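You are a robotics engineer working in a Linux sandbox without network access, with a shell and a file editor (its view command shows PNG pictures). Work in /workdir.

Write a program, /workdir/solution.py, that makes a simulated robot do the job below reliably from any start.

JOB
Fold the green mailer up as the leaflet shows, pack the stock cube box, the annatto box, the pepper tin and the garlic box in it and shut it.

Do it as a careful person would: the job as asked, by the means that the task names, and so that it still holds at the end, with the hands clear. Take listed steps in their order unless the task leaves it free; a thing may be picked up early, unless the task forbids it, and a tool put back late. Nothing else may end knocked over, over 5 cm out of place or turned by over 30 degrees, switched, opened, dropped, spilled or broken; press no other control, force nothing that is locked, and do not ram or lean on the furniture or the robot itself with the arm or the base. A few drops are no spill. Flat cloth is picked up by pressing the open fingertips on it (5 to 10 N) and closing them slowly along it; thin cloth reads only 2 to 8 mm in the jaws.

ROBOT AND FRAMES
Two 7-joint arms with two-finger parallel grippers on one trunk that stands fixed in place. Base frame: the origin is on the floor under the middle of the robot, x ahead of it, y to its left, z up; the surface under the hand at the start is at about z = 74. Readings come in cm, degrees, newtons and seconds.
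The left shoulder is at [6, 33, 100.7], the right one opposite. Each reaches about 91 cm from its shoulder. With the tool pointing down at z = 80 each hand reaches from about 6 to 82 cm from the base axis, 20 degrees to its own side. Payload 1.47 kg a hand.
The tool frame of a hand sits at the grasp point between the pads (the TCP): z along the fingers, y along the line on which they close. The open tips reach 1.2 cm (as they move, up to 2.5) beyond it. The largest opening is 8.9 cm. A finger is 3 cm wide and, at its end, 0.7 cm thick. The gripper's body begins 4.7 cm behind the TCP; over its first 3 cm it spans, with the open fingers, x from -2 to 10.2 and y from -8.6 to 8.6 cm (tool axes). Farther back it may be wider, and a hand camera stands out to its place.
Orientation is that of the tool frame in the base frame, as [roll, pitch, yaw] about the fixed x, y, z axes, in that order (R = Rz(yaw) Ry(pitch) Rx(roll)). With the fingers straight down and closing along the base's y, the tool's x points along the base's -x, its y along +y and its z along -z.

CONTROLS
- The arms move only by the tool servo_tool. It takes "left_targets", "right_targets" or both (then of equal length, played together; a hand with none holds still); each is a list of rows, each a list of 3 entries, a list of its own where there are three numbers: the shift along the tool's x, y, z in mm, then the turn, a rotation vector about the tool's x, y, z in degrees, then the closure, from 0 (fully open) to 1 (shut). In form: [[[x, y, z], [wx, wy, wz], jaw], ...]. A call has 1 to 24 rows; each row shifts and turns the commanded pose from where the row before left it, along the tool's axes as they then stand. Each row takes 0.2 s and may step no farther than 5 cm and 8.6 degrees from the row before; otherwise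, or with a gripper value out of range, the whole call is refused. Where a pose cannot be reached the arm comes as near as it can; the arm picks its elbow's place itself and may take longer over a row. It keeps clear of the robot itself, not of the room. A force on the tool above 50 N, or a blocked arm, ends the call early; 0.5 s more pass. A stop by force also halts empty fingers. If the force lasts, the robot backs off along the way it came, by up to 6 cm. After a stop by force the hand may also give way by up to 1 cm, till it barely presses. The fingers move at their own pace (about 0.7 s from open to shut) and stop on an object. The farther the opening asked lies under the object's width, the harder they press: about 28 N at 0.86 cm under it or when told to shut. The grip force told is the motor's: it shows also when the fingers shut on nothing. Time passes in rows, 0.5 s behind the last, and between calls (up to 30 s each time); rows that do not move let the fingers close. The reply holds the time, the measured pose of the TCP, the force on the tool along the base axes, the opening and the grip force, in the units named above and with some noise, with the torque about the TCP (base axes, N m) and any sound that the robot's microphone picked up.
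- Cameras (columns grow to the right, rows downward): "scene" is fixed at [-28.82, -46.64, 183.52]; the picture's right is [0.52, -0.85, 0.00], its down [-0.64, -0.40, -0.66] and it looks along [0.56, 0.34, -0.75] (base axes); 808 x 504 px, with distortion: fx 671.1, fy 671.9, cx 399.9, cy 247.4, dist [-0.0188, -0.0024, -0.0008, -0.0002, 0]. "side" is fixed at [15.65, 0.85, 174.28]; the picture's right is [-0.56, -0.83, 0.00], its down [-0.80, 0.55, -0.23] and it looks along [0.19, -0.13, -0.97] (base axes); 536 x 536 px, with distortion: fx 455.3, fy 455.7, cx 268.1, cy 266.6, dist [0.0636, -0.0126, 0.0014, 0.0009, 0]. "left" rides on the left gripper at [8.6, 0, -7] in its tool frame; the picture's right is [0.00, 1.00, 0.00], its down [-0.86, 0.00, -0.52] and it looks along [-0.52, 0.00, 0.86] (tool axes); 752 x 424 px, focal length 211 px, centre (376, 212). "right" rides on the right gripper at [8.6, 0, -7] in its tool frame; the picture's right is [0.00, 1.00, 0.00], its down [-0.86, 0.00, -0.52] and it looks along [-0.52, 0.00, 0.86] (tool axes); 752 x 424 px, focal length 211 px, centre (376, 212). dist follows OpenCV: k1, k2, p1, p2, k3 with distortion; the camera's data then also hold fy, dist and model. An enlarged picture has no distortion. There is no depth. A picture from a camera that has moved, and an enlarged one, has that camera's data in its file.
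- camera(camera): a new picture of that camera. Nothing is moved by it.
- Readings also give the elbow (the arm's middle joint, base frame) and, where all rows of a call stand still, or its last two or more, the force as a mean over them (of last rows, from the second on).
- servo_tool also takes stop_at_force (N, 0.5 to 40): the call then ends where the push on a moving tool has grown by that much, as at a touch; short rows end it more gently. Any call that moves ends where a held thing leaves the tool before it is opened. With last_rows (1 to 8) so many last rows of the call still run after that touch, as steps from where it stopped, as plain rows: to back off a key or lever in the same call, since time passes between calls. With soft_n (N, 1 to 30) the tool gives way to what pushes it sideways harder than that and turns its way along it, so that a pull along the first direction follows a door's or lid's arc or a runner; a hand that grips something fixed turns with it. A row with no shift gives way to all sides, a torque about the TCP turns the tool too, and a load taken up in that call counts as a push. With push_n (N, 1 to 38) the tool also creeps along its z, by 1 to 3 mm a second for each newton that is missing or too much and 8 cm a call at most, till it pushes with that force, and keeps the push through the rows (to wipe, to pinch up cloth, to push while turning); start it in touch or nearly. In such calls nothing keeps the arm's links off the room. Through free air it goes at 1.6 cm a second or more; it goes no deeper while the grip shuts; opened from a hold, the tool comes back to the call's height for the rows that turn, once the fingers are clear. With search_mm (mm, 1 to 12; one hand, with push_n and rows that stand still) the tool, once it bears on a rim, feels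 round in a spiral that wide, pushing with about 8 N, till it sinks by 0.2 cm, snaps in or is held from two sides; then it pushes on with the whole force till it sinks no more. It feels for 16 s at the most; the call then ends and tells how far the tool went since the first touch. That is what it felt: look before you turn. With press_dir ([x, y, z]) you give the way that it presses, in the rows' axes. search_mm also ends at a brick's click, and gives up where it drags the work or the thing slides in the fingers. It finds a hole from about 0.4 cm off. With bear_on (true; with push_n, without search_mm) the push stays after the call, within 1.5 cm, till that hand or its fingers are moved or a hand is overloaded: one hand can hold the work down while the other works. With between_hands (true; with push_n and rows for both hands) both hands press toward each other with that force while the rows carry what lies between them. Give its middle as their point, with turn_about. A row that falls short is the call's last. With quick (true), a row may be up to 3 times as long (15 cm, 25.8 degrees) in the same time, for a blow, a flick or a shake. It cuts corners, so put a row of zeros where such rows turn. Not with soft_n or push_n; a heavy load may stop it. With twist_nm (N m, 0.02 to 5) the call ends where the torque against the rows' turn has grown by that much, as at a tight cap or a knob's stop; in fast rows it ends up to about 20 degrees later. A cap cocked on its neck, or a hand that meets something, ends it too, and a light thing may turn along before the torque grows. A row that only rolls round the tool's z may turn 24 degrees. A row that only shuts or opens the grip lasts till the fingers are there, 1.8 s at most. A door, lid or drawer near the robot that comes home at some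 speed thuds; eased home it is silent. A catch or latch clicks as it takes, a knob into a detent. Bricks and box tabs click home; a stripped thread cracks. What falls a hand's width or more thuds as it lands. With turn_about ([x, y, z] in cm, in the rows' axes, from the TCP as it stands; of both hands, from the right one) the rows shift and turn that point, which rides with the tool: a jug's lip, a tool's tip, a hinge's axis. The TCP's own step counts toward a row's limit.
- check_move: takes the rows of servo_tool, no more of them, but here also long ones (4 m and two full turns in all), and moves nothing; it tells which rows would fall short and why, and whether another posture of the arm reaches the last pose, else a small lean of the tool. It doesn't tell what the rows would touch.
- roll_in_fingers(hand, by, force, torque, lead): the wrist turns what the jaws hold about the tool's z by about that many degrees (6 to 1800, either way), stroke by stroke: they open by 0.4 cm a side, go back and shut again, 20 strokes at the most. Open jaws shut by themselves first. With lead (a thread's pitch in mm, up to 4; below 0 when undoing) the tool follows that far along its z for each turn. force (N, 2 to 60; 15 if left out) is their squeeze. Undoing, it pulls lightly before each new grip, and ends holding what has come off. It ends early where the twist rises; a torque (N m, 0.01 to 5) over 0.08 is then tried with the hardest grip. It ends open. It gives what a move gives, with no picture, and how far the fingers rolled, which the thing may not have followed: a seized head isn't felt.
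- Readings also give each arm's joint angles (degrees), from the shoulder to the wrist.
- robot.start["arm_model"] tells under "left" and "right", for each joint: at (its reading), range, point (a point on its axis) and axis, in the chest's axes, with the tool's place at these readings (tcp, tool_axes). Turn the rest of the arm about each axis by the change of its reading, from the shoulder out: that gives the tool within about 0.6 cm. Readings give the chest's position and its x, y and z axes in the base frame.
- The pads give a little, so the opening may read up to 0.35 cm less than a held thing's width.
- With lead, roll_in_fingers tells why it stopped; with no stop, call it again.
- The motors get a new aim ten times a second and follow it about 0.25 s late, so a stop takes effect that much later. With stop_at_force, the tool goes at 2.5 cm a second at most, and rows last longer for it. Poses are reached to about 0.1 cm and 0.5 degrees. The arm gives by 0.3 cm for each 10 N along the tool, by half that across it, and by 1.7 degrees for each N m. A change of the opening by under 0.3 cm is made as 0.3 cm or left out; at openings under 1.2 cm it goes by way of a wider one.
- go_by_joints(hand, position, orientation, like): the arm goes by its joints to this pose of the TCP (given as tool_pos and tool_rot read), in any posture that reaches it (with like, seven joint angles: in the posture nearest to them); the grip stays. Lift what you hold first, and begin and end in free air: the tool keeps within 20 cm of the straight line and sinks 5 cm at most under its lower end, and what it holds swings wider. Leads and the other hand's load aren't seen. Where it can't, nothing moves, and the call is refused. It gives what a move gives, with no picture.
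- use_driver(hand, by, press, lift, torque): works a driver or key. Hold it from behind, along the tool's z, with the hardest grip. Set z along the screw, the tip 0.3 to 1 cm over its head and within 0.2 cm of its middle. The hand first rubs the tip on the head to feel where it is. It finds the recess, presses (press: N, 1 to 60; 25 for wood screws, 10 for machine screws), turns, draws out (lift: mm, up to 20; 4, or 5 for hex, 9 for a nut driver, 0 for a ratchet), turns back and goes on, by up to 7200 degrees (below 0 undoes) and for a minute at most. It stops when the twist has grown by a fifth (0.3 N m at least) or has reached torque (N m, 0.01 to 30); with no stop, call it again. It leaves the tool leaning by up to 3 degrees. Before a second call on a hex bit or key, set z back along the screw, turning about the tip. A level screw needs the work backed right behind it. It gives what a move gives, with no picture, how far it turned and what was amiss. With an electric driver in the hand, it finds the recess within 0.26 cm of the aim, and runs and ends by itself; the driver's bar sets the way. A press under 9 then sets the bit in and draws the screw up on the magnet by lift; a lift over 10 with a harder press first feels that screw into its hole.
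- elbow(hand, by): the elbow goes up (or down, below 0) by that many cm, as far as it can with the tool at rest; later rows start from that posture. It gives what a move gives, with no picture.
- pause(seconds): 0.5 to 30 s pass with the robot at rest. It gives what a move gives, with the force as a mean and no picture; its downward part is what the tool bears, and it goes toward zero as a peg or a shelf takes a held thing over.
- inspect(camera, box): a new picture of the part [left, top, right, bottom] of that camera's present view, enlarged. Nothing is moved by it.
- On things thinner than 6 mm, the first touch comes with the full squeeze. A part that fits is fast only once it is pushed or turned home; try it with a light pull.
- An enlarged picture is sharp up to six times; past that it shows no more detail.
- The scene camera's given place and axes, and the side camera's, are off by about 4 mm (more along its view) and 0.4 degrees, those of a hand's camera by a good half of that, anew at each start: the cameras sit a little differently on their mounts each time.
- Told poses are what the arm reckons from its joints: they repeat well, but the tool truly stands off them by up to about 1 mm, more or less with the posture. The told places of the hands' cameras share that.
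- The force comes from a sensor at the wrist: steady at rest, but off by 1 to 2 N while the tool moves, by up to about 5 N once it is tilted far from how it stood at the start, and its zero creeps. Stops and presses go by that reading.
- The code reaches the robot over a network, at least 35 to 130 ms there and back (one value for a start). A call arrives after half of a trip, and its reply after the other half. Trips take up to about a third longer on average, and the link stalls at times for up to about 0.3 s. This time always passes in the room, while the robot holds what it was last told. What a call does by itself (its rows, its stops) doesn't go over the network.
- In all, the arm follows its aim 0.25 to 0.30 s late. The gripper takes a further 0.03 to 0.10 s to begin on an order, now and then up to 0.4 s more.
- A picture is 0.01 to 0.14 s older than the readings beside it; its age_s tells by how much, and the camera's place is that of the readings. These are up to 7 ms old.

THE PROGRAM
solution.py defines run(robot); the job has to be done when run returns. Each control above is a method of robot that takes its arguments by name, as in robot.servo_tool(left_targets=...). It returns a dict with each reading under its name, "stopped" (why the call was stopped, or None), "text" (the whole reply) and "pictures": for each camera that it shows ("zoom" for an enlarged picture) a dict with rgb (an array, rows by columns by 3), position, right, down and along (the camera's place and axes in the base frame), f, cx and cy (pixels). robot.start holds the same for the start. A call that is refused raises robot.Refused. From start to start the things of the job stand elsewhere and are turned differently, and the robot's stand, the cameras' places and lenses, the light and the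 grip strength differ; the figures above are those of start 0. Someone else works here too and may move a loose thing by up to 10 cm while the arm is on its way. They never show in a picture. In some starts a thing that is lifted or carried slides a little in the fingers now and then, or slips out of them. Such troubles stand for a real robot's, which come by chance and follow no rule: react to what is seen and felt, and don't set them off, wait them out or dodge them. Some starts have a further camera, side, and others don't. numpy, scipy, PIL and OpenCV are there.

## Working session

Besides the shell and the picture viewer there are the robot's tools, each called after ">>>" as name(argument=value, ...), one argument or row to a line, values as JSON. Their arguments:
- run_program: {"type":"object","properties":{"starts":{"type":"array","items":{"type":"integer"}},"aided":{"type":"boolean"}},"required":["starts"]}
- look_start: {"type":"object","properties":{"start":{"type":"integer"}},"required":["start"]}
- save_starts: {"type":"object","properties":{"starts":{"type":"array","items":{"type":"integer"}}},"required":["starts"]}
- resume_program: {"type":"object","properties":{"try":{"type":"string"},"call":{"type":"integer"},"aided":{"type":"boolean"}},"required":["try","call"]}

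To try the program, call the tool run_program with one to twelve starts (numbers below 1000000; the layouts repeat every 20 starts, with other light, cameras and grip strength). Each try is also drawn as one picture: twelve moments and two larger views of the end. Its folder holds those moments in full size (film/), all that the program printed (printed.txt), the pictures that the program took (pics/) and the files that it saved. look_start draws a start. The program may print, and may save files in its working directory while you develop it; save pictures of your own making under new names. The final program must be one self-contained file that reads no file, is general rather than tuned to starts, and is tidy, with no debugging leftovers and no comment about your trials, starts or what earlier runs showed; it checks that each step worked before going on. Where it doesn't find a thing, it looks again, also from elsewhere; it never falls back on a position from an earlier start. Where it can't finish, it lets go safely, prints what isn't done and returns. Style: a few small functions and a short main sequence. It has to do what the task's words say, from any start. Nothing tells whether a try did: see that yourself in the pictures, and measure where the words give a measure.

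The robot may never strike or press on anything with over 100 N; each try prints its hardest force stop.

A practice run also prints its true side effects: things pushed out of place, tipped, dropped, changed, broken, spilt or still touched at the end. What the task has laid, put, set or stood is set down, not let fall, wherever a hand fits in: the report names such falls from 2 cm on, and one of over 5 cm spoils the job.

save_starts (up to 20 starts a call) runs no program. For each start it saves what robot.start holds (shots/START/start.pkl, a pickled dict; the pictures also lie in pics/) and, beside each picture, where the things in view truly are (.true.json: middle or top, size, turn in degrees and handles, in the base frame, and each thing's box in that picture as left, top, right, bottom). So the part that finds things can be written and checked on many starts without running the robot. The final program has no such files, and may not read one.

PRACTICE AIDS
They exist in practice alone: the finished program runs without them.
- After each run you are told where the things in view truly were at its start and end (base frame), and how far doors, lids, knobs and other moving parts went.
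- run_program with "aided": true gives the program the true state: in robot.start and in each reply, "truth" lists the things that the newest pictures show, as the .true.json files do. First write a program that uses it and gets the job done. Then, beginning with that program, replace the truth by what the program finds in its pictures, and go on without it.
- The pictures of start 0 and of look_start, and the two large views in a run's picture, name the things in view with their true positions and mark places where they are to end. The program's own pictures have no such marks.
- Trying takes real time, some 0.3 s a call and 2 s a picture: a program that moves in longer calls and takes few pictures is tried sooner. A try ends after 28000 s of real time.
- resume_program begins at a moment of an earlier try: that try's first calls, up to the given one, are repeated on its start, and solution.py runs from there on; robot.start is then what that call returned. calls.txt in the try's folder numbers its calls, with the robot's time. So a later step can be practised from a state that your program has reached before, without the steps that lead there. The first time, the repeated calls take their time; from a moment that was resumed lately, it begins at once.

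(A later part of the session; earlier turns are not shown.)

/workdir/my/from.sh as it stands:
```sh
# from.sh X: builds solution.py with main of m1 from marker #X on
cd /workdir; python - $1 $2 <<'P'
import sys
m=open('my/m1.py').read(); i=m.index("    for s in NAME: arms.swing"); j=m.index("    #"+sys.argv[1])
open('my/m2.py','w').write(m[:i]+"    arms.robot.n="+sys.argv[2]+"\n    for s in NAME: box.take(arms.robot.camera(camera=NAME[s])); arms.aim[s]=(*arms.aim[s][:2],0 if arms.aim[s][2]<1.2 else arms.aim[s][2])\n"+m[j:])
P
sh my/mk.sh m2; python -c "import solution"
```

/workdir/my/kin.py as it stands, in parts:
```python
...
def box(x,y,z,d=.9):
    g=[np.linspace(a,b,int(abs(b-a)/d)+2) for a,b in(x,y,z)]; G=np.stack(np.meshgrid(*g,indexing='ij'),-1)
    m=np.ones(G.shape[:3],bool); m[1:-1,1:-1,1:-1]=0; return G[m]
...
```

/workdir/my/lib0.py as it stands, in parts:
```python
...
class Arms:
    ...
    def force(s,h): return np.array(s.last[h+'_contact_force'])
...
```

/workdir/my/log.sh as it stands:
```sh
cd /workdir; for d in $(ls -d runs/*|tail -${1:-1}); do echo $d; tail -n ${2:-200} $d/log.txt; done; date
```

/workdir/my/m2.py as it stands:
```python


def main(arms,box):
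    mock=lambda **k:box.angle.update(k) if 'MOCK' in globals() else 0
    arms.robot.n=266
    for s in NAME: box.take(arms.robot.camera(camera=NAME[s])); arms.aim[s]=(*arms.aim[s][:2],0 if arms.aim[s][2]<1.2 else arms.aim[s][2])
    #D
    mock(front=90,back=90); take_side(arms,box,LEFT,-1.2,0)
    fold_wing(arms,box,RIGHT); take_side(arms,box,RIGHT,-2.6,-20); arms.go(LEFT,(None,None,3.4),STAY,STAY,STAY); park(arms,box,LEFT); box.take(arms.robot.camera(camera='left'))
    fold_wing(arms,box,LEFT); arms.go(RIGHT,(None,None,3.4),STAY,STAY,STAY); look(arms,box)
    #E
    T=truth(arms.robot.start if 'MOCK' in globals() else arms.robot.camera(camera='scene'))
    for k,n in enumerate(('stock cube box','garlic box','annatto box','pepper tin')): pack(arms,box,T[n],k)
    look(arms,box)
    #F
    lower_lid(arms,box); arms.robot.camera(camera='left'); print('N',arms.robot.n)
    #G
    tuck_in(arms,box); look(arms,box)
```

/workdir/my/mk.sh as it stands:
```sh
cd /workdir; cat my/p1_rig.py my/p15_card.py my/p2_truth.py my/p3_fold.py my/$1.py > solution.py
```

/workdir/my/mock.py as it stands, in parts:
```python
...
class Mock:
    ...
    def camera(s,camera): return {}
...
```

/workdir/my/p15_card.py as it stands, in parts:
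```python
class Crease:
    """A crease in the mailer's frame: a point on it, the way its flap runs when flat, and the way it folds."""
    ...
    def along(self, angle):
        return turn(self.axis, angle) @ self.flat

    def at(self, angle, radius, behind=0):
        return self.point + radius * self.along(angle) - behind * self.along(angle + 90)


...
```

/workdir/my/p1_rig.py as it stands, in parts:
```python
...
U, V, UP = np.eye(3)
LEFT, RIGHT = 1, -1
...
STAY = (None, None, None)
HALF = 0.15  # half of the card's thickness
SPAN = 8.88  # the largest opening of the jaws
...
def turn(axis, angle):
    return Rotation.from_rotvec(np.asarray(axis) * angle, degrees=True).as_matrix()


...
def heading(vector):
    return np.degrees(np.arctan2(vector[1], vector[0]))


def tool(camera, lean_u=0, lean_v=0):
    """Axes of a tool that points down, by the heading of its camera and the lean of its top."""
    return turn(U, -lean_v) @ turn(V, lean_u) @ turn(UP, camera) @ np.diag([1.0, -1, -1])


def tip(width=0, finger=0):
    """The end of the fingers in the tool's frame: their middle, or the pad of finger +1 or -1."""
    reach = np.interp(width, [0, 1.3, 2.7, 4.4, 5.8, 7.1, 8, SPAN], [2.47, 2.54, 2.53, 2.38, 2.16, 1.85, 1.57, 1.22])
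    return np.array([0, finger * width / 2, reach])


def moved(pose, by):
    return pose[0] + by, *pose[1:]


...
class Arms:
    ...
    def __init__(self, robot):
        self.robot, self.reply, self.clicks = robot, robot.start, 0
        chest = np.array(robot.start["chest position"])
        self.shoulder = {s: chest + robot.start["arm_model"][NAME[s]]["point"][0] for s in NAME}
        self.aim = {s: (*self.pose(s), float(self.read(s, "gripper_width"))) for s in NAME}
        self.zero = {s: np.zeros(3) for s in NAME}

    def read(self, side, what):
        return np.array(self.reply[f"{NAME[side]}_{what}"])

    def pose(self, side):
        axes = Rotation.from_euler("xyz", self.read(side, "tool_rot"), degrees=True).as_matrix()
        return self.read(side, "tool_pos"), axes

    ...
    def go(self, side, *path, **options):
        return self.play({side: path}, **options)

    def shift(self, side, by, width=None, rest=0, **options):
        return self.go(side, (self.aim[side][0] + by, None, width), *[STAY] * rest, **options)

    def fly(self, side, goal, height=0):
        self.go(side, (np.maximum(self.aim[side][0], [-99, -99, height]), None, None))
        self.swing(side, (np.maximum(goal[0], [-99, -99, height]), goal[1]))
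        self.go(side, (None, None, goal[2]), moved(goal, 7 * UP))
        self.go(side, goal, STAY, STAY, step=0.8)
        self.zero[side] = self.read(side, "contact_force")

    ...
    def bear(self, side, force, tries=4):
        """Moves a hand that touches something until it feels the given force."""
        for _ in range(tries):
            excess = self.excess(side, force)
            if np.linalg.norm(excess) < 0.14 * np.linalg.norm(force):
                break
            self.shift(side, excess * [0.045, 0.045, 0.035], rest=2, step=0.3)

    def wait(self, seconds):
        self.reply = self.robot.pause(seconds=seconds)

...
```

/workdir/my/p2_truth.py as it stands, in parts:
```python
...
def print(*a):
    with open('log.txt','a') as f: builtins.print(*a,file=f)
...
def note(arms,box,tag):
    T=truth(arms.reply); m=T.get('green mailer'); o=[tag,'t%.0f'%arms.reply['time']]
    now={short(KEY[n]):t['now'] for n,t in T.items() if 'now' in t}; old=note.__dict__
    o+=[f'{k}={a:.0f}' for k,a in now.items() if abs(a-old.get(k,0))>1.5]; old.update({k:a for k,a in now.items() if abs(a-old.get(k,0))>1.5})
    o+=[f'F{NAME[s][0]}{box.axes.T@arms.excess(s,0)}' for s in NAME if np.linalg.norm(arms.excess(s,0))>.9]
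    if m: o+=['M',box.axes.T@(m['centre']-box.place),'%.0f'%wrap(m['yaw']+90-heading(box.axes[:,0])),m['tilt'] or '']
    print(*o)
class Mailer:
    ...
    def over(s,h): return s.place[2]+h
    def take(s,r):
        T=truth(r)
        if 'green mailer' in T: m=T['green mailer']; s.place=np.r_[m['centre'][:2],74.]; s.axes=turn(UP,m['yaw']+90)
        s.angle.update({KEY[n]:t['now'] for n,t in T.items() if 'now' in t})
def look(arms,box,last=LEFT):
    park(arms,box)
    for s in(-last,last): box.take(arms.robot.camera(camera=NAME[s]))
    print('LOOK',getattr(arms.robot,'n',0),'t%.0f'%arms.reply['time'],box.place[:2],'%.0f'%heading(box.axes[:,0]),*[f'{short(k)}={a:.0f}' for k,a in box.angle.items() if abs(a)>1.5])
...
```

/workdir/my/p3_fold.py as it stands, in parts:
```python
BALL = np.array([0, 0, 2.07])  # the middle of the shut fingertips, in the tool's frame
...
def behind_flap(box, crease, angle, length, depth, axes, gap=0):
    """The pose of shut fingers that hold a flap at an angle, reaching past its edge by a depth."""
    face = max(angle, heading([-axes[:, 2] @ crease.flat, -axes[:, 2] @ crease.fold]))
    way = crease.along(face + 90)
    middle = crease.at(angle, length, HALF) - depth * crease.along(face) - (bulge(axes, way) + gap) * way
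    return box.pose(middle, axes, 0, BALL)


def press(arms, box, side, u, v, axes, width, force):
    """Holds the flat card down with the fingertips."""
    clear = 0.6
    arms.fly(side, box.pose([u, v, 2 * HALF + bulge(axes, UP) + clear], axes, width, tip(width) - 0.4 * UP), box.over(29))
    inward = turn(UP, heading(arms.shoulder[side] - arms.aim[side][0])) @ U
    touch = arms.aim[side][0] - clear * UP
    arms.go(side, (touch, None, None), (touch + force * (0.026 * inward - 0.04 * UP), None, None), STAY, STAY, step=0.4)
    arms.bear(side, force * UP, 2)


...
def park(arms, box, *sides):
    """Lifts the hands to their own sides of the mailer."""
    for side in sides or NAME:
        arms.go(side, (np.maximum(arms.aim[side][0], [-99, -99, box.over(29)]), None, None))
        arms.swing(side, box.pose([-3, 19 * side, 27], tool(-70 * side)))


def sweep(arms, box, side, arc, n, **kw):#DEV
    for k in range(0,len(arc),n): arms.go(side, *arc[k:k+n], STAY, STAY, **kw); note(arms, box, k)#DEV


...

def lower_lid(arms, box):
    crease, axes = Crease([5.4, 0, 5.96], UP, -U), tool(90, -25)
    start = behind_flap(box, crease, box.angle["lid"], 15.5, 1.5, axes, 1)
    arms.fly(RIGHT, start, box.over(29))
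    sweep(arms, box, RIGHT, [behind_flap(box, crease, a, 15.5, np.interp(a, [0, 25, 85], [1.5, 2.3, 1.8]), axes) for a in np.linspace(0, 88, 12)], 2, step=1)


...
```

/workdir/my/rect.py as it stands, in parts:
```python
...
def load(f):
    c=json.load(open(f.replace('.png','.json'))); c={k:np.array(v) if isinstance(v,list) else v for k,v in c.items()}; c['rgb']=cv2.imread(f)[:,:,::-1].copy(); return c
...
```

```bash
cd /workdir && ls runs/051_start0 runs/051_start0/film runs/051_start0/pics | head -60; tail -n 45 runs/051_start0/log.txt
```

```text
runs/051_start0:
calls.txt
film
film.png
joints.txt
log.txt
pics
printed.txt
solution.py

runs/051_start0/film:
00_469s.png
01_496s.png
02_523s.png
03_558s.png
04_587s.png
05_620s.png
06_621s.png
07_655s.png
08_690s.png
09_727s.png
10_766s.png
11_787s.png

runs/051_start0/pics:
314_left.json
314_left.png
315_left.json
315_left.png
316_right.json
316_right.png
346_left.json
346_left.png
368_right.json
368_right.png
369_left.json
369_left.png
370_scene.json
370_scene.png
426_right.json
426_right.png
427_left.json
427_left.png
438_left.json
438_left.png
458_right.json
458_right.png
459_left.json
459_left.png
4 t541 Rw=48 Fl[-2.6  0.6  0.5] Fr[ 3.  -0.8  0.6] M [-0.2 -0.   0.2] -2 
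6 t543 Rw=72 Fl[-1.4  1.7  0. ] Fr[ 1.3 -1.4  0. ] M [-0.1 -0.   0.2] -1 
8 t544 Rw=96 Fl[-0.7  2.2  0.1] Fr[ 1.  -2.  -0.3] M [0.  0.  0.3] -1 1
10 t546 Rw=122 lid=0 Fl[ 0.4  2.  -0.1] Fr[-0.2 -1.9  0. ] M [0.1 0.  0.3] 0 1
12 t547 Rw=147 lid=-3 Fl[0.7 0.8 0.1] Fr[-0.6 -0.9 -0.1] M [0.1 0.  0.3] 0 1
14 t549 Rw=160 lid=-7 Fl[0.8 6.8 0.6] Fr[-0.6 -8.3  5.2] M [0.4 0.2 0.5] 2 2
0 t587 Rfe=90 Lw=5 Rw=95 Lt=88 Fl[ 0.9 -0.5 -0.3] Fr[-1.1  0.2 -0.2] M [-0.1  0.1  0.2] 1 
2 t589 Lw=22 Fl[2.  0.7 0.1] Fr[-2.2 -1.  -0.3] M [-0.1  0.1  0.2] 1 
4 t590 Lw=35 Fl[2.4 1.6 0.1] Fr[-2.7 -2.  -0.1] M [-0.2  0.1  0.3] 1 1
6 t592 Lw=63 Fl[ 2.4  1.8 -0.4] Fr[-2.5 -2.1  0. ] M [-0.1  0.1  0.4] 1 1
8 t593 Lw=94 Fl[ 0.5  2.  -0.1] Fr[-0.4 -2.5  0.1] M [0.  0.  0.4] 0 1
10 t595 Lw=121 lid=0 Fl[-0.3  2.1 -0.5] Fr[-0.1 -1.9  0.1] M [0.1 0.  0.4] 0 1
12 t596 Lw=147 lid=-3 Fl[-1.   0.8 -0.6] Fr[ 0.4 -1.1  0. ] M [0.1 0.  0.4] 0 1
14 t598 Lw=160 lid=-7 Fl[-0.7  7.8  4.5] Fr[ 0.6 -6.2  1.4] M [ 0.5 -0.3  0.5] -2 2
LOOK 317 t620 [34.   6.8] -7 front=89 back=90 Lo=90 Lt=88 Li=91 Lw=95 Rfe=90 Ro=90 Rt=86 Ri=93 Rw=95
w 3.39
set t642 Lw=95 lid=-1 M [0.  0.  0.1] 0 
w 3.39
set t668 M [0.  0.  0.1] 0 
w 3.6
set t694 M [0.  0.  0.1] 0 
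w 3.6
set t720 M [0.  0.  0.1] 0 
LOOK 372 t729 [34.   6.8] -7 front=90 back=90 Lo=90 Lt=88 Li=91 Lw=95 Rfe=90 Ro=90 Rt=86 Ri=93 Rw=95
0 t738 lid=6 M [0.  0.  0.1] 0 
2 t741 tuck=4 lid=14 Fr[0.8 1.  1.7] M [-0.1 -0.   0.7] 0 6
4 t742 lid=25 Fr[ 1.1 -0.5  1.6] M [-3.1  0.   0.2] 0 1
6 t745 lid=45 Fr[ 0.7 -0.1  1.2] M [-3.2  0.   0.2] -1 
8 t747 lid=64 Fr[0.4 0.2 1.2] M [-3.2  0.   0.1] 0 
10 t748 tuck=2 lid=85 Fr[0.7 0.3 1.2] M [-3.2  0.   0.1] 0 
N 383
0 t752 lid=88 Fr[-0.3  0.5  1.2] M [-3.1  0.   0.1] 0 
1 t753 Fr[-1.5  0.4  3.7] M [-1.9  0.1  0.1] 0 
2 t755 tuck=5 Fr[-2.5 -0.2  4.6] M [-0.8  0.2  0.1] 0 
3 t756 Fr[-2.4 -0.6  4.1] M [-0.   0.3  0.1] 1 
4 t758 tuck=2 Fr[1.  0.1 2. ] M [0.3 0.2 0.1] 1 
5 t760 Fr[ 0.4 -0.1  0.9] M [0.3 0.2 0.1] 1 
6 t762 lid=82 Fr[0.6 0.3 0.8] M [0.4 0.2 0.1] 1 
7 t763 lid=78 M [0.4 0.2 0.1] 1 
8 t765 lid=82 Fr[-0.4  0.1  0.8] M [0.4 0.2 0.1] 1 
9 t766 Fr[ 0.2 -0.1  0.9] M [0.4 0.2 0.1] 1 
10 t769 lid=86 Fr[-0.  -0.6  2. ] M [0.1 0.2 0.1] 0 
11 t771 lid=88 Fr[ 1.4 -0.1  2.4] M [-0.6  0.2  0.1] 0 
held t780 Fr[ 1.1 -0.3  2.6] M [-0.6  0.2  0.1] 0 
LOOK 403 t786 [33.4  7.1] -7 front=90 back=91 lid=54 Lo=90 Lt=88 Li=92 Lw=95 Rfe=90 Ro=90 Rt=86 Ri=93 Rw=95
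```

View /workdir/runs/051_start0/film.png

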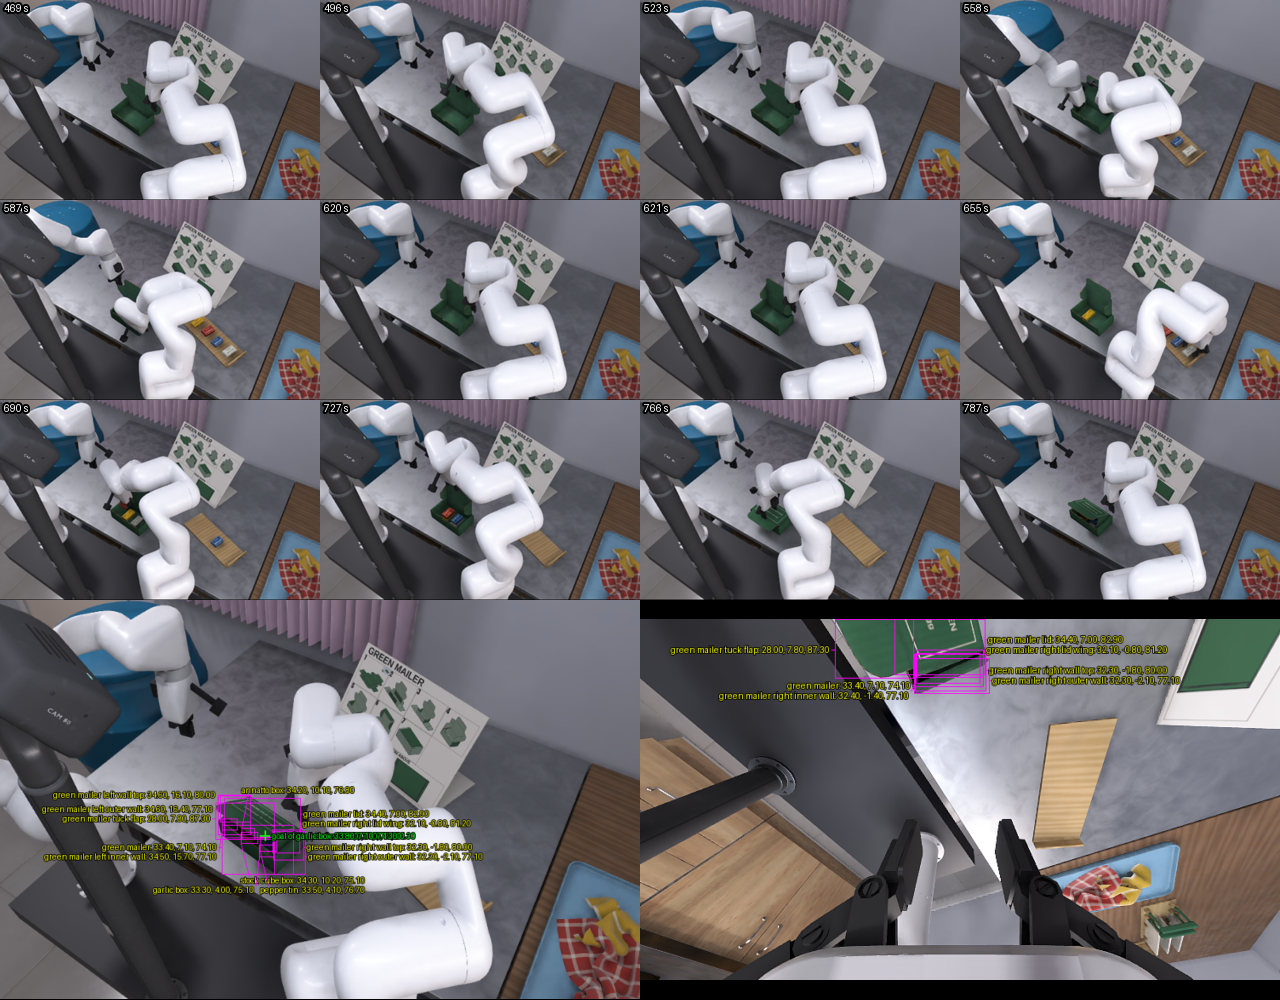

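```bash
cd /workdir && python - <<'P'
s=open('my/p3_fold.py').read()
i=s.index("def lower_lid")
s=s[:i]+'''LID = Crease([5.4, 0, 5.96], UP, -U)


def push_lid(box, angle, gap=0):
    axes = tool(90, np.interp(angle, [30, 80], [-40, -20]))
    return behind_flap(box, LID, angle, 15.5, np.interp(angle, [0, 25, 85], [1.3, 2.6, 2.2]), axes, gap)


def lower_lid(arms, box):
    arms.fly(RIGHT, push_lid(box, box.angle["lid"], 1), box.over(29))
    sweep(arms, box, RIGHT, [push_lid(box, a) for a in np.linspace(box.angle["lid"], 80, 12)], 2, step=1)


def back_up(arms, box):
    """Stands the open left fingers behind the back wall, for the right hand to push against."""
    near, touch = (box.pose([u, 0, 4.7], tool(0, 28), 7, tip(7) - [1.15, 0, 0.4]) for u in (7.2, 5.9))
    arms.fly(LEFT, near, box.over(29))
    arms.go(LEFT, touch, step=0.5)


def crease_tuck(arms, box):
    """Bends the tuck down over the edge of the front wall, and lets the lid spring up again."""
    arc = [push_lid(box, a) for a in range(40, 90, 8)]
    bend = [box.pose([u, 0, h], tool(90, -20)) for u, h in ((-9.3, 6.4), (-9, 4.6), (-8.2, 3.8), (-7.4, 3.8))]
    sweep(arms, box, RIGHT, bend, 1, step=0.5)
    arms.wait(12)
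    sweep(arms, box, RIGHT, bend[::-1] + arc[::-1], 5, step=0.8)


def tuck_in(arms, box):
    def jaws(u, h, lean, width):
        return box.pose([u, 0, h], tool(90, lean), width, tip(width, -1))

    arms.go(RIGHT, jaws(-10, 17, -6, SPAN), step=2)
    sweep(arms, box, RIGHT, [jaws(*j) for j in (
        (-10, 9, -6, SPAN), (-8.6, 9, -3, SPAN), (-7.6, 7.9, -7, SPAN), (-6, 8, -7, 7.3), (-4.35, 8.1, -8, 5.7),
        (-4.35, 7.4, -6, 5.7), (-4.9, 6.6, -6, 5.7), (-7, 6.6, 0, 5.7), (-9, 6.4, 3, 5.7))], 1, step=0.4)
    arms.wait(8)
    note(arms, box, 'held')#DEV
    arms.shift(RIGHT, 5 * UP, step=0.7)
    note(arms, box, 'free')#DEV
'''
open('my/p3_fold.py','w').write(s)
m=open('my/m1.py').read()
i=m.index("    #F")
m=m[:i]+'''    #F
    lower_lid(arms,box); box.take(arms.robot.camera(camera='left')); back_up(arms,box); crease_tuck(arms,box); print('N',arms.robot.n)
    #G
    tuck_in(arms,box); arms.shift(LEFT,2*box.axes[:,0]); look(arms,box)
'''
open('my/m1.py','w').write(m)
P
cat my/mock.py; sh my/mk.sh m1; python my/mock.py 0 | tail -20; sh my/from.sh F 372
```

```text
import sys,pickle,inspect; sys.path.insert(0,'/workdir/my')
from kin import *; from lay import layouts
G={}; exec(open('/workdir/solution.py').read(),G); G['print']=lambda *a:None; G['note']=lambda *a:None
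G['Arms'].excess=lambda s,side,f:np.zeros(3)
class Mock:
    Refused=RuntimeError
    def __init__(s,n,L):
        s.start=pickle.load(open(f'/workdir/shots/{n}/start.pkl','rb')); s.start['truth']=list(L.values()); s.arms={h:Arm(h) for h in('left','right')}; s.n=n; s.t=0; s.out={}; s.k=0
        s.pose={h:(np.array(s.start[h+'_tool_pos']),np.diag([-1.,1,-1]),0) for h in s.arms}
    def rep(s):
        r={'stopped':None,'text':'','time':s.t,'truth':s.start['truth']}
        for h,(p,R,j) in s.pose.items(): r.update({h+'_tool_pos':p,h+'_tool_rot':Rot.from_matrix(R).as_euler('xyz',degrees=True),h+'_contact_force':np.zeros(3),h+'_gripper_width':max(8.88*(1-j),s.__dict__.get('w',0)),h+'_joint angles':s.arms[h].q})
        return r
    def pause(s,seconds): s.t+=seconds; return s.rep()
    def camera(s,camera): return {}
    def go_by_joints(s,hand,position,orientation,like):
        R=Rot.from_euler('xyz',orientation,degrees=True).as_matrix(); s.pose[hand]=(np.array(position,float),R,s.pose[hand][2]); s.arms[hand].q=np.array(like,float); s.arms[hand].ik(s.pose[hand][0],R,20); return s.rep()
    def servo_tool(s,**kw):
        names=[f.function for f in inspect.stack(0)]; names=[n for n in names[1:names.index('main')] if n not in('play','go','shift','<lambda>','attempt','sweep')][::-1]; tag='/'.join(names[:2])
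        rows={h:kw[h+'_targets'] for h in s.arms if h+'_targets' in kw}; tag+=':'+''.join(h[0] for h in rows); N=len(next(iter(rows.values()))); s.t+=.2*N+.6
        o=s.out.setdefault(tag,{})
        for i in range(N):
            for h in rows:
                p,R,_=s.pose[h]; d,w,j=rows[h][i]; s.pose[h]=(p+R@d/10,R@Rot.from_rotvec(w,degrees=True).as_matrix(),j); s.k+=np.linalg.norm(d)/10+np.linalg.norm(w)/3
            c={}
            for h in rows:
                a=s.arms[h]; e=a.track(*s.pose[h][:2]); c[h[0]+'ik']=6.3-e*4
                if e>2: a.seed(*s.pose[h][:2])
                c[h[0]+'J1']=145-abs(a.q[0]); c[h[0]+'J7']=176-abs(a.q[6]); c[h[0]+'J4']=179-a.q[3]
            if s.k>=5 or i==N-1:
                s.k=0; c.update(clearance(s.arms,s.pose)); c['hands']+=3; c['lhand-own']+=1; c['rhand-own']+=1; c['lhand-arm']+=2; c['rhand-arm']+=2
            for k,v in c.items():
                if v<5.5: o[k]=min(o.get(k,9),v-5.5)
        return s.rep()
Ls=layouts(); res={}
for n in map(int,sys.argv[1:]) if sys.argv[1:] else (0,2,4,8,9,13,14,17,18,19):
    m=Mock(n,Ls[n]); box=G['Mailer'](); box.take(m.start); G['MOCK']=m; G['main'](G['Arms'](m),box)
    for t,o in m.out.items():
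        for k,v in o.items(): res.setdefault(t,{}).setdefault(k,[]).append(f'{n}:{-v:.0f}')
for t,o in res.items(): print(t,'|'.join(k+' '+' '.join(v) for k,v in o.items()))
print('time',m.t)
crease_walls/lift:r rhand-arm 0:3|arms 0:1
crease_walls:r rhand-arm 0:1
fold_ear:r hands 0:0|arms 0:1
fold_ear:l lJ4 0:2
roll_side/fly:l lJ4 0:1
fold_wing:r rhand-arm 0:1
pack/fly:r hands 0:2|lhand-arm 0:2
lower_lid/fly:r hands 0:2
tuck_in:r arms 0:2|rhand-arm 0:1|hands 0:1
time 602.0
```

>>> resume_program(
  try="051_start0",
  call=372,
  aided=true,
)

```text
start 0: the program ran to its end; ended at 731 s after 4 calls; force stops 0; side effects: none; picture: runs/052_start0/film.png
truly, at the start (base frame, cm): green mailer middle [34.1, 6.5, 74.1], turned -96.0 degrees; stock cube box middle [48.9, -22.3, 75.8], turned 162.0 degrees; green mailer inside top [34.5, 6.5, 74.3], turned -96.0 degrees; annatto box middle [47.1, -29.1, 75.8], turned 155.0 degrees; pepper tin middle [43.8, -35.3, 75.8], turned 161.0 degrees; garlic box middle [42.0, -42.1, 75.8], turned 157.0 degrees; green mailer right lid wing middle [49.4, -5.4, 74.1], turned to 0.0 degrees (shut 90.0, open 0.0); green mailer right back ear middle [41.0, -5.6, 74.1], turned to 0.0 degrees (shut 90.0, open 0.0); green mailer lid middle [50.4, 4.8, 74.1], turned to -0.0 degrees (shut 90.0, open 0.0); green mailer back wall middle [42.4, 5.7, 74.1], turned to -0.0 degrees (shut 90.0, open 0.0); seasoning board middle [45.2, -32.9, 75.6], turned 159.0 degrees; green mailer tuck flap middle [58.2, 4.0, 74.1], turned to -0.0 degrees (shut 90.0, open 0.0); green mailer right outer wall middle [32.8, -5.6, 74.1], turned to -0.0 degrees (shut 90.0, open 0.0); green mailer right wall top middle [32.5, -8.9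, 74.1], turned to 0.0 degrees (shut 90.0, open 0.0); green mailer left lid wing middle [51.6, 15.1, 74.1], turned to 0.0 degrees (shut 90.0, open 0.0); green mailer right inner wall middle [32.2, -12.0, 74.1], turned to 0.0 degrees (shut 90.0, open 0.0)
truly, at the end (base frame, cm): green mailer middle [34.0, 6.8, 74.1], turned -97.0 degrees; stock cube box middle [34.6, 9.8, 75.1], turned -7.0 degrees; green mailer inside top [34.4, 6.8, 74.3], turned -97.0 degrees; annatto box middle [34.6, 9.7, 76.8], turned -7.0 degrees; pepper tin middle [33.9, 3.8, 76.7], turned -7.0 degrees; garlic box middle [33.7, 3.8, 75.1], turned -7.0 degrees; green mailer left lid wing middle [38.4, 14.4, 85.3], turned to 95.4 degrees (shut 90.0, open 0.0); green mailer right lid wing middle [36.5, -1.5, 85.3], turned to 95.0 degrees (shut 90.0, open 0.0); green mailer tuck flap middle [39.7, 6.1, 93.0], turned to 0.5 degrees (shut 90.0, open 0.0); green mailer left wall top middle [35.0, 15.8, 80.0], turned to 88.0 degrees (shut 90.0, open 0.0); green mailer right wall top middle [32.9, -2.1, 80.0], turned to 86.1 degrees (shut 90.0, open 0.0); green mailer lid middle [39.5, 6.2, 85.2], turned to -1.4 degrees (shut 90.0, open 0.0); green mailer left outer wall middle [35.1, 16.1, 77.1], turned to 89.5 degrees (shut 90.0, open 0.0); green mailer right outer wall middle [32.8, -2.5, 77.1], turned to 89.5 degrees (shut 90.0, open 0.0); green mailer left inner wall middle [35.0, 15.4, 77.1], turned to 91.3 degrees (shut 90.0, open 0.0); green mailer right inner wall middle [32.9, -1.8, 77.1], turned to 93.2 degrees (shut 90.0, open 0.0)
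truly, parts that move: green mailer right lid wing turns from 90 (shut) to 0 (open) degrees: 0 at the start, 0 to 160 on the way, 95 at the end; green mailer right back ear turns from 90 (shut) to 0 (open) degrees: 0 at the start, 0 to 0 on the way, 0 at the end; green mailer lid turns from 90 (shut) to 0 (open) degrees: -0 at the start, -7 to 9.5 on the way, -1.4 at the end; green mailer back wall turns from 90 (shut) to 0 (open) degrees: -0 at the start, -0 to 91.3 on the way, 89.7 at the end; green mailer tuck flap turns from 90 (shut) to 0 (open) degrees: -0 at the start, -0 to 1.2 on the way, 0.5 at the end; green mailer right outer wall turns from 90 (shut) to 0 (open) degrees: -0 at the start, -0 to 90.4 on the way, 89.5 at the end; green mailer right wall top turns from 90 (shut) to 0 (open) degrees: 0 at the start, 0 to 87.5 on the way, 86.1 at the end; green mailer left lid wing turns from 90 (shut) to 0 (open) degrees: 0 at the start, -1.1 to 160.4 on the way, 95.4 at the end
```

```bash
cd /workdir && sh my/log.sh
```

```text
runs/052_start0
(arms,box); crease_tuck(arms,box); print('N',arms.robot.n)
    arms.fly(RIGHT, push_lid(box, box.angle["lid"], 1), box.over(29))
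    self.swing(side, (np.maximum(goal[0], [-99, -99, height]), goal[1]))
    self.reply = self.robot.go_by_joints(
                 ~~~~~~~~~~~~~~~~~~~~~~~^
        hand=NAME[side], position=goal[0].tolist(), like=[float(q) for q in like],
        orientation=Rotation.from_matrix(goal[1]).as_euler("xyz", degrees=True).tolist())
    r=getattr(s.r,k)(**kw); s.n+=1
Refused: it found no way there; nothing moved
 [array([ 15., -39.,  -0., 139.,  -0.,  80., -62.]), array([ 43., -33.,  -0., 136.,   0.,  77., -20.])]
fail t731 Lw=95 Rw=95 Lt=88 Rt=86 Lo=90 Ro=90 Li=91 Ri=93 back=90 M [0.  0.  0.1] 0 
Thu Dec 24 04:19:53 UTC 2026
```

```bash
cd /workdir && python - <<'P'
s=open('my/p3_fold.py').read()
s=s.replace("[30, 80], [-40, -20]","[30, 80], [-33, -20]").replace("box.pose([-3, 19 * side, 27], tool(-70 * side))","box.pose([-1, 23 * side, 27], tool(-70 * side))")
open('my/p3_fold.py','w').write(s)
m=open('my/m1.py').read()
m=m.replace("    lower_lid(arms,box); box","    park(arms,box,LEFT); lower_lid(arms,box); box")
open('my/m1.py','w').write(m)
P
sh my/from.sh F 372
```

```text
(no output)
```

>>> resume_program(
  try="051_start0",
  call=372,
  aided=true,
)

```text
start 0: the program ran to its end; ended at 832 s after 48 calls; force stops 0; side effects: none; picture: runs/053_start0/film.png
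truly, at the start (base frame, cm): green mailer middle [34.1, 6.5, 74.1], turned -96.0 degrees; stock cube box middle [48.9, -22.3, 75.8], turned 162.0 degrees; green mailer inside top [34.5, 6.5, 74.3], turned -96.0 degrees; annatto box middle [47.1, -29.1, 75.8], turned 155.0 degrees; pepper tin middle [43.8, -35.3, 75.8], turned 161.0 degrees; garlic box middle [42.0, -42.1, 75.8], turned 157.0 degrees; green mailer right lid wing middle [49.4, -5.4, 74.1], turned to 0.0 degrees (shut 90.0, open 0.0); green mailer right back ear middle [41.0, -5.6, 74.1], turned to 0.0 degrees (shut 90.0, open 0.0); green mailer lid middle [50.4, 4.8, 74.1], turned to -0.0 degrees (shut 90.0, open 0.0); green mailer back wall middle [42.4, 5.7, 74.1], turned to -0.0 degrees (shut 90.0, open 0.0); seasoning board middle [45.2, -32.9, 75.6], turned 159.0 degrees; green mailer tuck flap middle [58.2, 4.0, 74.1], turned to -0.0 degrees (shut 90.0, open 0.0); green mailer right outer wall middle [32.8, -5.6, 74.1], turned to -0.0 degrees (shut 90.0, open 0.0); green mailer right wall top middle [32.5, -8.9, 74.1], turned to 0.0 degrees (shut 90.0, open 0.0); green mailer left lid wing middle [51.6, 15.1, 74.1], turned to 0.0 degrees (shut 90.0, open 0.0); green mailer right inner wall middle [32.2, -12.0, 74.1], turned to 0.0 degrees (shut 90.0, open 0.0)
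truly, at the end (base frame, cm): green mailer middle [32.7, 7.0, 74.1], turned -97.0 degrees; stock cube box middle [33.5, 10.1, 75.1], turned -7.0 degrees; green mailer inside top [33.1, 6.9, 74.3], turned -97.0 degrees; annatto box middle [33.6, 9.9, 76.8], turned -8.0 degrees; pepper tin middle [32.9, 4.0, 76.7], turned -6.0 degrees; garlic box middle [32.6, 3.8, 75.1], turned -6.0 degrees; green mailer right lid wing middle [31.5, -0.9, 81.3], turned to 94.9 degrees (shut 90.0, open 0.0); green mailer left lid wing middle [33.4, 15.0, 81.3], turned to 95.2 degrees (shut 90.0, open 0.0); green mailer right wall top middle [31.7, -2.0, 80.0], turned to 85.9 degrees (shut 90.0, open 0.0); green mailer left wall top middle [33.7, 16.0, 80.0], turned to 87.8 degrees (shut 90.0, open 0.0); green mailer tuck flap middle [28.7, 7.5, 88.4], turned to -37.8 degrees (shut 90.0, open 0.0); green mailer right outer wall middle [31.6, -2.3, 77.1], turned to 89.5 degrees (shut 90.0, open 0.0); green mailer left outer wall middle [33.8, 16.3, 77.1], turned to 89.5 degrees (shut 90.0, open 0.0); green mailer right inner wall middle [31.7, -1.6, 77.2], turned to 93.4 degrees (shut 90.0, open 0.0); green mailer left inner wall middle [33.7, 15.6, 77.1], turned to 91.5 degrees (shut 90.0, open 0.0); green mailer lid middle [33.7, 6.9, 83.0], turned to 53.7 degrees (shut 90.0, open 0.0)
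truly, parts that move: green mailer right lid wing turns from 90 (shut) to 0 (open) degrees: 0 at the start, 0 to 95 on the way, 94.9 at the end; green mailer right back ear turns from 90 (shut) to 0 (open) degrees: 0 at the start, 0 to 0 on the way, 0 at the end; green mailer lid turns from 90 (shut) to 0 (open) degrees: -0 at the start, -1.4 to 87.8 on the way, 53.7 at the end; green mailer back wall turns from 90 (shut) to 0 (open) degrees: -0 at the start, -0 to 91.3 on the way, 91 at the end; green mailer tuck flap turns from 90 (shut) to 0 (open) degrees: -0 at the start, -77.4 to 43.9 on the way, -37.8 at the end; green mailer right outer wall turns from 90 (shut) to 0 (open) degrees: -0 at the start, -0 to 89.5 on the way, 89.5 at the end; green mailer right wall top turns from 90 (shut) to 0 (open) degrees: 0 at the start, 0 to 86.1 on the way, 85.9 at the end; green mailer left lid wing turns from 90 (shut) to 0 (open) degrees: 0 at the start, 0 to 95.4 on the way, 95.2 at the end
```

```bash
cd /workdir && sh my/log.sh
```

```text
runs/053_start0
0 t741 lid=5 Lw=95 Rw=95 Rt=86 Lt=88 back=90 Ri=93 Li=91 front=90 Fl[-1.1 -0.3  0.4] M [0.  0.  0.1] 0 
2 t743 tuck=5 lid=17 Fl[-1.  -0.3  0.4] Fr[0.7 0.2 1.5] M [0.  0.  0.2] 0 
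4 t744 lid=28 Fl[-0.9 -0.4  0.4] Fr[ 0.9 -0.8  1.2] M [0.  0.  0.6] 0 5
6 t746 lid=43 Fl[-0.9 -0.3  0.4] Fr[ 0.6 -0.2  1.2] M [-0.1 -0.   0.8] 0 7
8 t748 tuck=2 lid=57 Fr[0.6 0.7 1.4] M [-0.2 -0.   1.1] 0 10
10 t750 lid=74 Lo=90 Fr[ 0.6 -0.3  1.3] M [-0.3  0.1  1.4] 0 13
0 t762 lid=87 Fr[-0.6 -0.2  0.7] M [ 0.1 -0.1  0.1] 0 
1 t764 tuck=20 Fr[-2.5 -1.2  5.6] M [0.1 0.  0.3] 0 2
2 t766 tuck=36 front=91 Fl[ 2.7  0.6 -0.2] Fr[-4.4 -0.6  4.8] M [0.2 0.  0.2] 0 1
3 t767 tuck=42 Fl[ 5.7  0.6 -0.7] Fr[-7.3  0.5  3.6] M [0.4 0.  0.3] 0 1
0 t783 tuck=26 lid=80 M [0.1 0.  0.1] 0 
5 t787 tuck=24 lid=53 M [0.  0.  0.1] 0 
10 t789 M [0.  0.  0.1] 0 
N 400
0 t796 lid=58 M [0.  0.  0.1] 0 
1 t797 lid=54 M [0.  0.  0.1] 0 
2 t799 Fl[2.6 0.7 0.5] Fr[-2.6 -1.5  2.4] M [0.1 0.  0.1] 0 
3 t801 tuck=26 lid=52 Fl[ 5.6  0.8 -0.9] Fr[-5.2 -4.3 10.9] M [0.1 0.1 0.3] 0 1
4 t802 tuck=40 lid=44 Fl[ 5.8  1.2 -0.9] Fr[-5.4 -4.3 15.1] M [0.1 0.1 0.3] -1 2
5 t804 tuck=28 lid=56 Fl[12.2  1.3 -5.2] Fr[-9.  -4.8 19.5] M [0.1 0.2 0.8] -1 7
  STOP 408 in row 5 (right hand): the held thing left the tool; the commanded 
6 t808 tuck=-77 lid=84 Fl[4.2 0.3 1.5] Fr[-4.6  0.8  2.9] M [0.1 0.  0.1] 0 
7 t810 tuck=-65 lid=82 Fr[-0.   0.2  2.7] M [-0.1 -0.   0.1] 0 
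8 t812 lid=88 Fr[ 0.5 -1.   3.5] M [-1.2 -0.   0.1] 0 
held t821 Fr[ 0.5 -1.   3.6] M [-1.2 -0.   0.1] 0 
free t823 tuck=-38 lid=55 M [-1.  -0.   0.1] 0 
LOOK 420 t832 [32.7  7. ] -7 front=90 back=91 lid=54 tuck=-38 Lo=90 Lt=88 Li=92 Lw=95 Ro=90 Rt=86 Ri=93 Rw=95
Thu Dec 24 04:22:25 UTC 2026
```

```bash
cd /workdir && python - <<'P'
s=open('my/p3_fold.py').read()
s=s.replace('''np.interp(angle, [30, 80], [-33, -20]))
    return behind_flap(box, LID, angle, 15.5, np.interp(angle, [0, 25, 85], [1.3, 2.6, 2.2]), axes, gap)''','''np.interp(angle, [30, 60], [-33, -8]))
    return behind_flap(box, LID, angle, 15.5, np.interp(angle, [0, 80], [1, 6]), axes, gap)''')
s=s.replace('''80, 12)], 2, step=1)
''','''84, 12)], 2, step=0.7)
    arms.wait(8)
    arms.go(RIGHT, push_lid(box, 60), push_lid(box, 45, 2), step=1.5)
''')
i=s.index("def crease_tuck")
s=s[:i]+'''def tuck_crease(lid):
    return Crease(LID.at(lid, 10.45), LID.along(lid), LID.along(lid + 90))


def crease_tuck(arms, box):
    """Bends the tuck down over the front wall, then folds it under by its edge while the lid rises."""
    def flank(point):
        return box.pose(point, tool(180, 5), 0, tip() - [1.55, 0, 0])

    def by_edge(*angles):
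        return [flank(tuck_crease(lid).at(tuck, 5.09) + [0.15, 0, -1.2]) for lid, tuck in angles]

    arc = [flank(LID.at(a, 15.5) + [2, 0, HALF]) for a in np.linspace(box.angle["lid"], 88, 6)]
    arms.fly(RIGHT, moved(arc[0], UP), box.over(29))
    sweep(arms, box, RIGHT, [*arc, flank([-8.5, 0, 5.5]), flank([-8.5, 0, 4]), flank([-8.45, 0, 3]), flank([-8.45, 0, 1.9])], 2, step=0.5)
    sweep(arms, box, RIGHT, by_edge((75, 60), (66, 75), (56, 92), (50, 112)), 1, step=0.5)
    arms.wait(8)
    sweep(arms, box, RIGHT, by_edge((52, 90), (54, 70), (54, 50)), 1, step=0.5)
    arms.go(RIGHT, flank([-9, 0, 10]), flank([-9, 0, 14]), step=1.5)
    box.take(arms.reply)#DEV


def tuck_in(arms, box):
    """Leads the tuck in behind the front wall with a fingertip, and presses the lid down."""
    def on_tuck(lid, tuck, radius=4, gap=0):
        return box.pose(tuck_crease(lid).at(tuck, radius, HALF + 0.4 + gap), tool(180, -10), 0, BALL - [1.15, 0, 0])

    lid, tuck = box.angle["lid"], box.angle["tuck"]
    arms.go(RIGHT, on_tuck(lid, tuck, 4.2, 2), step=2)
    sweep(arms, box, RIGHT, [on_tuck(*f) for f in (
        (lid, tuck, 4.2), (lid + 7, tuck + 8, 4.1), (62, 82, 3.9), (59, 94, 3.7), (58, 110, 3.6, -0.15), (68, 105, 3.6, -0.15), (68, 105, 3.6, 1.5))], 1, step=0.4)
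    sweep(arms, box, RIGHT, [box.pose([u, 0, h], tool(180, -5)) for u, h in ((-8, 12), (-3.3, 11), (-3.8, 8), (-4, 6.1))], 1, step=0.5)
    arms.wait(12)
    note(arms, box, 'held')#DEV
    arms.shift(RIGHT, 5 * UP, step=0.7)
    note(arms, box, 'free')#DEV
'''
open('my/p3_fold.py','w').write(s)
m=open('my/m1.py').read()
m=m.replace("lower_lid(arms,box); box.take(arms.robot.camera(camera='left'))","lower_lid(arms,box); look(arms,box); mock(lid=50,tuck=60)")
open('my/m1.py','w').write(m)
P
sh my/from.sh F 372
```

```text
(no output)
```

>>> resume_program(
  try="051_start0",
  call=372,
  aided=true,
)

```text
start 0: the program ran to its end; ended at 872 s after 66 calls; force stops 0; side effects: none; picture: runs/054_start0/film.png
truly, at the start (base frame, cm): green mailer middle [34.1, 6.5, 74.1], turned -96.0 degrees; stock cube box middle [48.9, -22.3, 75.8], turned 162.0 degrees; green mailer inside top [34.5, 6.5, 74.3], turned -96.0 degrees; annatto box middle [47.1, -29.1, 75.8], turned 155.0 degrees; pepper tin middle [43.8, -35.3, 75.8], turned 161.0 degrees; garlic box middle [42.0, -42.1, 75.8], turned 157.0 degrees; green mailer right lid wing middle [49.4, -5.4, 74.1], turned to 0.0 degrees (shut 90.0, open 0.0); green mailer right back ear middle [41.0, -5.6, 74.1], turned to 0.0 degrees (shut 90.0, open 0.0); green mailer lid middle [50.4, 4.8, 74.1], turned to -0.0 degrees (shut 90.0, open 0.0); green mailer back wall middle [42.4, 5.7, 74.1], turned to -0.0 degrees (shut 90.0, open 0.0); seasoning board middle [45.2, -32.9, 75.6], turned 159.0 degrees; green mailer tuck flap middle [58.2, 4.0, 74.1], turned to -0.0 degrees (shut 90.0, open 0.0); green mailer right outer wall middle [32.8, -5.6, 74.1], turned to -0.0 degrees (shut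 90.0, open 0.0); green mailer right wall top middle [32.5, -8.9, 74.1], turned to 0.0 degrees (shut 90.0, open 0.0); green mailer left lid wing middle [51.6, 15.1, 74.1], turned to 0.0 degrees (shut 90.0, open 0.0); green mailer right inner wall middle [32.2, -12.0, 74.1], turned to 0.0 degrees (shut 90.0, open 0.0)
truly, at the end (base frame, cm): green mailer middle [36.8, 6.6, 74.1], turned -97.0 degrees; stock cube box middle [35.2, 9.9, 75.1], turned -7.0 degrees; green mailer inside top [37.2, 6.6, 74.3], turned -97.0 degrees; annatto box middle [34.9, 9.9, 76.8], turned -7.0 degrees; pepper tin middle [34.0, 4.0, 76.7], turned -7.0 degrees; garlic box middle [35.7, 3.7, 75.1], turned -7.0 degrees; green mailer left lid wing middle [37.5, 14.6, 81.2], turned to 95.2 degrees (shut 90.0, open 0.0); green mailer right lid wing middle [35.5, -1.3, 81.2], turned to 94.9 degrees (shut 90.0, open 0.0); green mailer left wall top middle [37.9, 15.6, 80.0], turned to 87.7 degrees (shut 90.0, open 0.0); green mailer right wall top middle [35.7, -2.3, 80.0], turned to 85.9 degrees (shut 90.0, open 0.0); green mailer tuck flap middle [31.2, 7.3, 86.9], turned to 11.5 degrees (shut 90.0, open 0.0); green mailer left outer wall middle [37.9, 15.9, 77.1], turned to 89.5 degrees (shut 90.0, open 0.0); green mailer right outer wall middle [35.6, -2.6, 77.1], turned to 89.5 degrees (shut 90.0, open 0.0); green mailer right inner wall middle [35.7, -1.9, 77.2], turned to 93.4 degrees (shut 90.0, open 0.0); green mailer left inner wall middle [37.9, 15.2, 77.1], turned to 91.5 degrees (shut 90.0, open 0.0); green mailer lid middle [37.7, 6.5, 82.9], turned to 54.1 degrees (shut 90.0, open 0.0)
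truly, parts that move: green mailer right lid wing turns from 90 (shut) to 0 (open) degrees: 0 at the start, 0 to 95 on the way, 94.9 at the end; green mailer right back ear turns from 90 (shut) to 0 (open) degrees: 0 at the start, 0 to 0 on the way, 0 at the end; green mailer lid turns from 90 (shut) to 0 (open) degrees: -0 at the start, -1.4 to 87.7 on the way, 54.1 at the end; green mailer back wall turns from 90 (shut) to 0 (open) degrees: -0 at the start, -0 to 91.4 on the way, 91.2 at the end; green mailer tuck flap turns from 90 (shut) to 0 (open) degrees: -0 at the start, -0 to 20.7 on the way, 11.5 at the end; green mailer right outer wall turns from 90 (shut) to 0 (open) degrees: -0 at the start, -0 to 89.5 on the way, 89.5 at the end; green mailer right wall top turns from 90 (shut) to 0 (open) degrees: 0 at the start, 0 to 86.1 on the way, 85.9 at the end; green mailer left lid wing turns from 90 (shut) to 0 (open) degrees: 0 at the start, 0 to 95.4 on the way, 95.2 at the end
```

```bash
cd /workdir && sh my/log.sh
```

```text
runs/054_start0
0 t740 lid=5 Rw=95 Lw=95 Rt=86 Lt=88 back=91 Ri=93 Li=91 front=90 Fl[-1.  -0.3  0.4] M [0.  0.  0.1] 0 
2 t743 tuck=5 lid=18 Fl[-1.  -0.1  0.3] Fr[ 0.5 -0.1  1.1] M [0.  0.  0.2] 0 
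4 t745 tuck=3 lid=30 Fl[-0.9 -0.2  0.3] Fr[ 1.  -0.6  1.2] M [-1.   0.1  0.2] 0 
6 t747 lid=47 Fr[0.1 0.6 2. ] M [-1.   0.1  0.1] 0 
8 t749 tuck=2 lid=63 Fl[-0.9 -0.   0.2] Fr[-0.4  0.2  1.5] M [-1.   0.1  0.1] 0 
10 t752 lid=80 Fr[-0.7  0.2  1.3] M [-1.   0.1  0.1] 0 
LOOK 394 t767 [33.  7.] -7 back=92 lid=49 Lo=90 Lt=88 Li=91 Lw=95 Ro=90 Rt=86 Ri=93 Rw=95
0 t787 lid=54 Lo=90 M [0.  0.  0.1] 0 
2 t790 lid=70 M [0.  0.  0.1] 0 
4 t793 lid=86 M [ 0.  -0.1  0.1] 0 
6 t795 tuck=21 Ro=90 Fl[0.8 0.1 0.7] Fr[-3.8 -0.2  6.8] M [0.5 0.1 1.5] -1 15
8 t797 tuck=18 lid=87 Fr[-1.   0.6  0.9] M [1.8 0.1 3.4] 1 38
0 t799 lid=83 M [1.9 0.  3.2] 1 35
1 t801 Fr[-0.8 -0.4  0.4] M [1.9 0.  3.2] 1 35
2 t803 tuck=15 Fl[ 3.9 -1.  -0.9] Fr[-4.   0.9 -1. ] M [2.2 0.1 3.3] 1 35
3 t805 lid=85 tuck=11 Fr[-0.   0.1  0.9] M [2.4 0.1 3.4] 0 38
0 t815 lid=76 Fr[-0.  -0.6  1. ] M [2.2 0.1 3.6] 0 41
1 t817 lid=67 M [1.9 0.  3.9] 0 45
2 t819 lid=59 M [2.4 0.1 3.4] 0 38
N 417
0 t824 lid=55 M [0.  0.  3.4] 0 38
1 t826 M [0.  0.  3.4] 0 38
2 t829 lid=79 Fr[-0.   0.3  1.2] M [0.  0.  3.4] 0 38
3 t831 Fr[-1.1  0.2  0.9] M [0.  0.  3.4] 0 38
4 t832 lid=88 Fl[ 1.3 -0.  -0.9] Fr[-1.9 -0.5  1.1] M [0.  0.  3.4] 0 38
5 t834 tuck=10 Fl[ 2.2  0.8 -1.2] Fr[-4.4 -4.1 20.9] M [0.  0.  3.4] 0 38
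6 t837 Fr[-0.2  0.2  1.2] M [0.  0.  3.5] 0 38
0 t840 lid=55 M [0.  0.  3.4] 0 38
1 t843 M [0.  0.  3.4] 0 38
2 t846 lid=88 Fl[ 3.2 -0.6 -4.1] Fr[-2.6 -2.  15.2] M [0.  0.  3.4] 0 37
3 t848 Fl[  8.7  -1.  -11. ] Fr[ -8.3 -10.   40.1] M [0.1 0.1 3.3] 0 36
held t860 Fl[  7.7   2.7 -10. ] Fr[-7.4 -5.3 37.7] M [0.1 0.3 3.3] 0 36
free t862 lid=55 M [0.  0.  3.5] 0 39
LOOK 438 t872 [36.8  6.6] -7 front=90 back=92 lid=54 tuck=12 Lo=90 Lt=88 Li=92 Lw=95 Ro=90 Rt=86 Ri=93 Rw=95
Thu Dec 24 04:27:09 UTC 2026
```

```bash
cd /workdir && python - <<'P'
s=open('my/p3_fold.py').read()
i=s.index("def back_up"); j=s.index("def tuck_crease")
s=s[:i]+'''def back_up(arms, box):
    """Holds the box down with the left fingertips on the hinge of the lid."""
    touch = box.pose([5.5, 0, 6.08], tool(0, 33), 6, tip(6) - 0.2 * U)
    arms.fly(LEFT, moved(touch, UP), box.over(29))
    lean_on(arms, LEFT, touch[0], box.axes @ [5, 0, 16])
    note(arms, box, 'backed')#DEV


'''+s[j:]
s=s.replace('''    inward = turn(UP, heading(arms.shoulder[side] - arms.aim[side][0])) @ U
    touch = arms.aim[side][0] - clear * UP
    arms.go(side, (touch, None, None), (touch + force * (0.026 * inward - 0.04 * UP), None, None), STAY, STAY, step=0.4)
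    arms.bear(side, force * UP, 2)
''','''    lean_on(arms, side, arms.aim[side][0] - clear * UP, force * UP)


def lean_on(arms, side, touch, force):
    """Goes to where the hand touches, and on by as much as the arm gives under a force."""
    inward = turn(UP, heading(arms.shoulder[side] - touch)) @ U
    arms.go(side, (touch, None, None), (touch + force[2] * (0.026 * inward - 0.04 * UP), None, None), STAY, STAY, step=0.4)
    arms.bear(side, force, 2)
''')
s=s.replace("by_edge((75, 60), (66, 75), (56, 92), (50, 112))","by_edge((76, 60), (68, 75), (60, 94))").replace("by_edge((52, 90), (54, 70), (54, 50))","by_edge((58, 75), (57, 58), (57, 42))")
s=s.replace("flank([-9, 0, 10]), flank([-9, 0, 14])","flank([-9.5, 0, 10]), flank([-9.5, 0, 14])").replace("(lid + 7, tuck + 8, 4.1), (62, 82, 3.9), (59, 94, 3.7)","(66, 64, 4.1), (66, 80, 3.9), (60, 94, 3.7)")
open('my/p3_fold.py','w').write(s)
m=open('my/m1.py').read()
m=m.replace("mock(lid=50,tuck=60); back_up","mock(lid=50,tuck=60)\n    #H\n    back_up")
open('my/m1.py','w').write(m)
import pickle
print(pickle.load(open('shots/0/start.pkl','rb'))['arm_model']['left']['range'])
P
sh my/from.sh H 394
```

```text
[[-175.0, 175.0], [-116.0, 118.0], [-175.0, 175.0], [-3.0, 181.0], [-175.0, 175.0], [-95.0, 178.0], [-175.0, 175.0]]
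```

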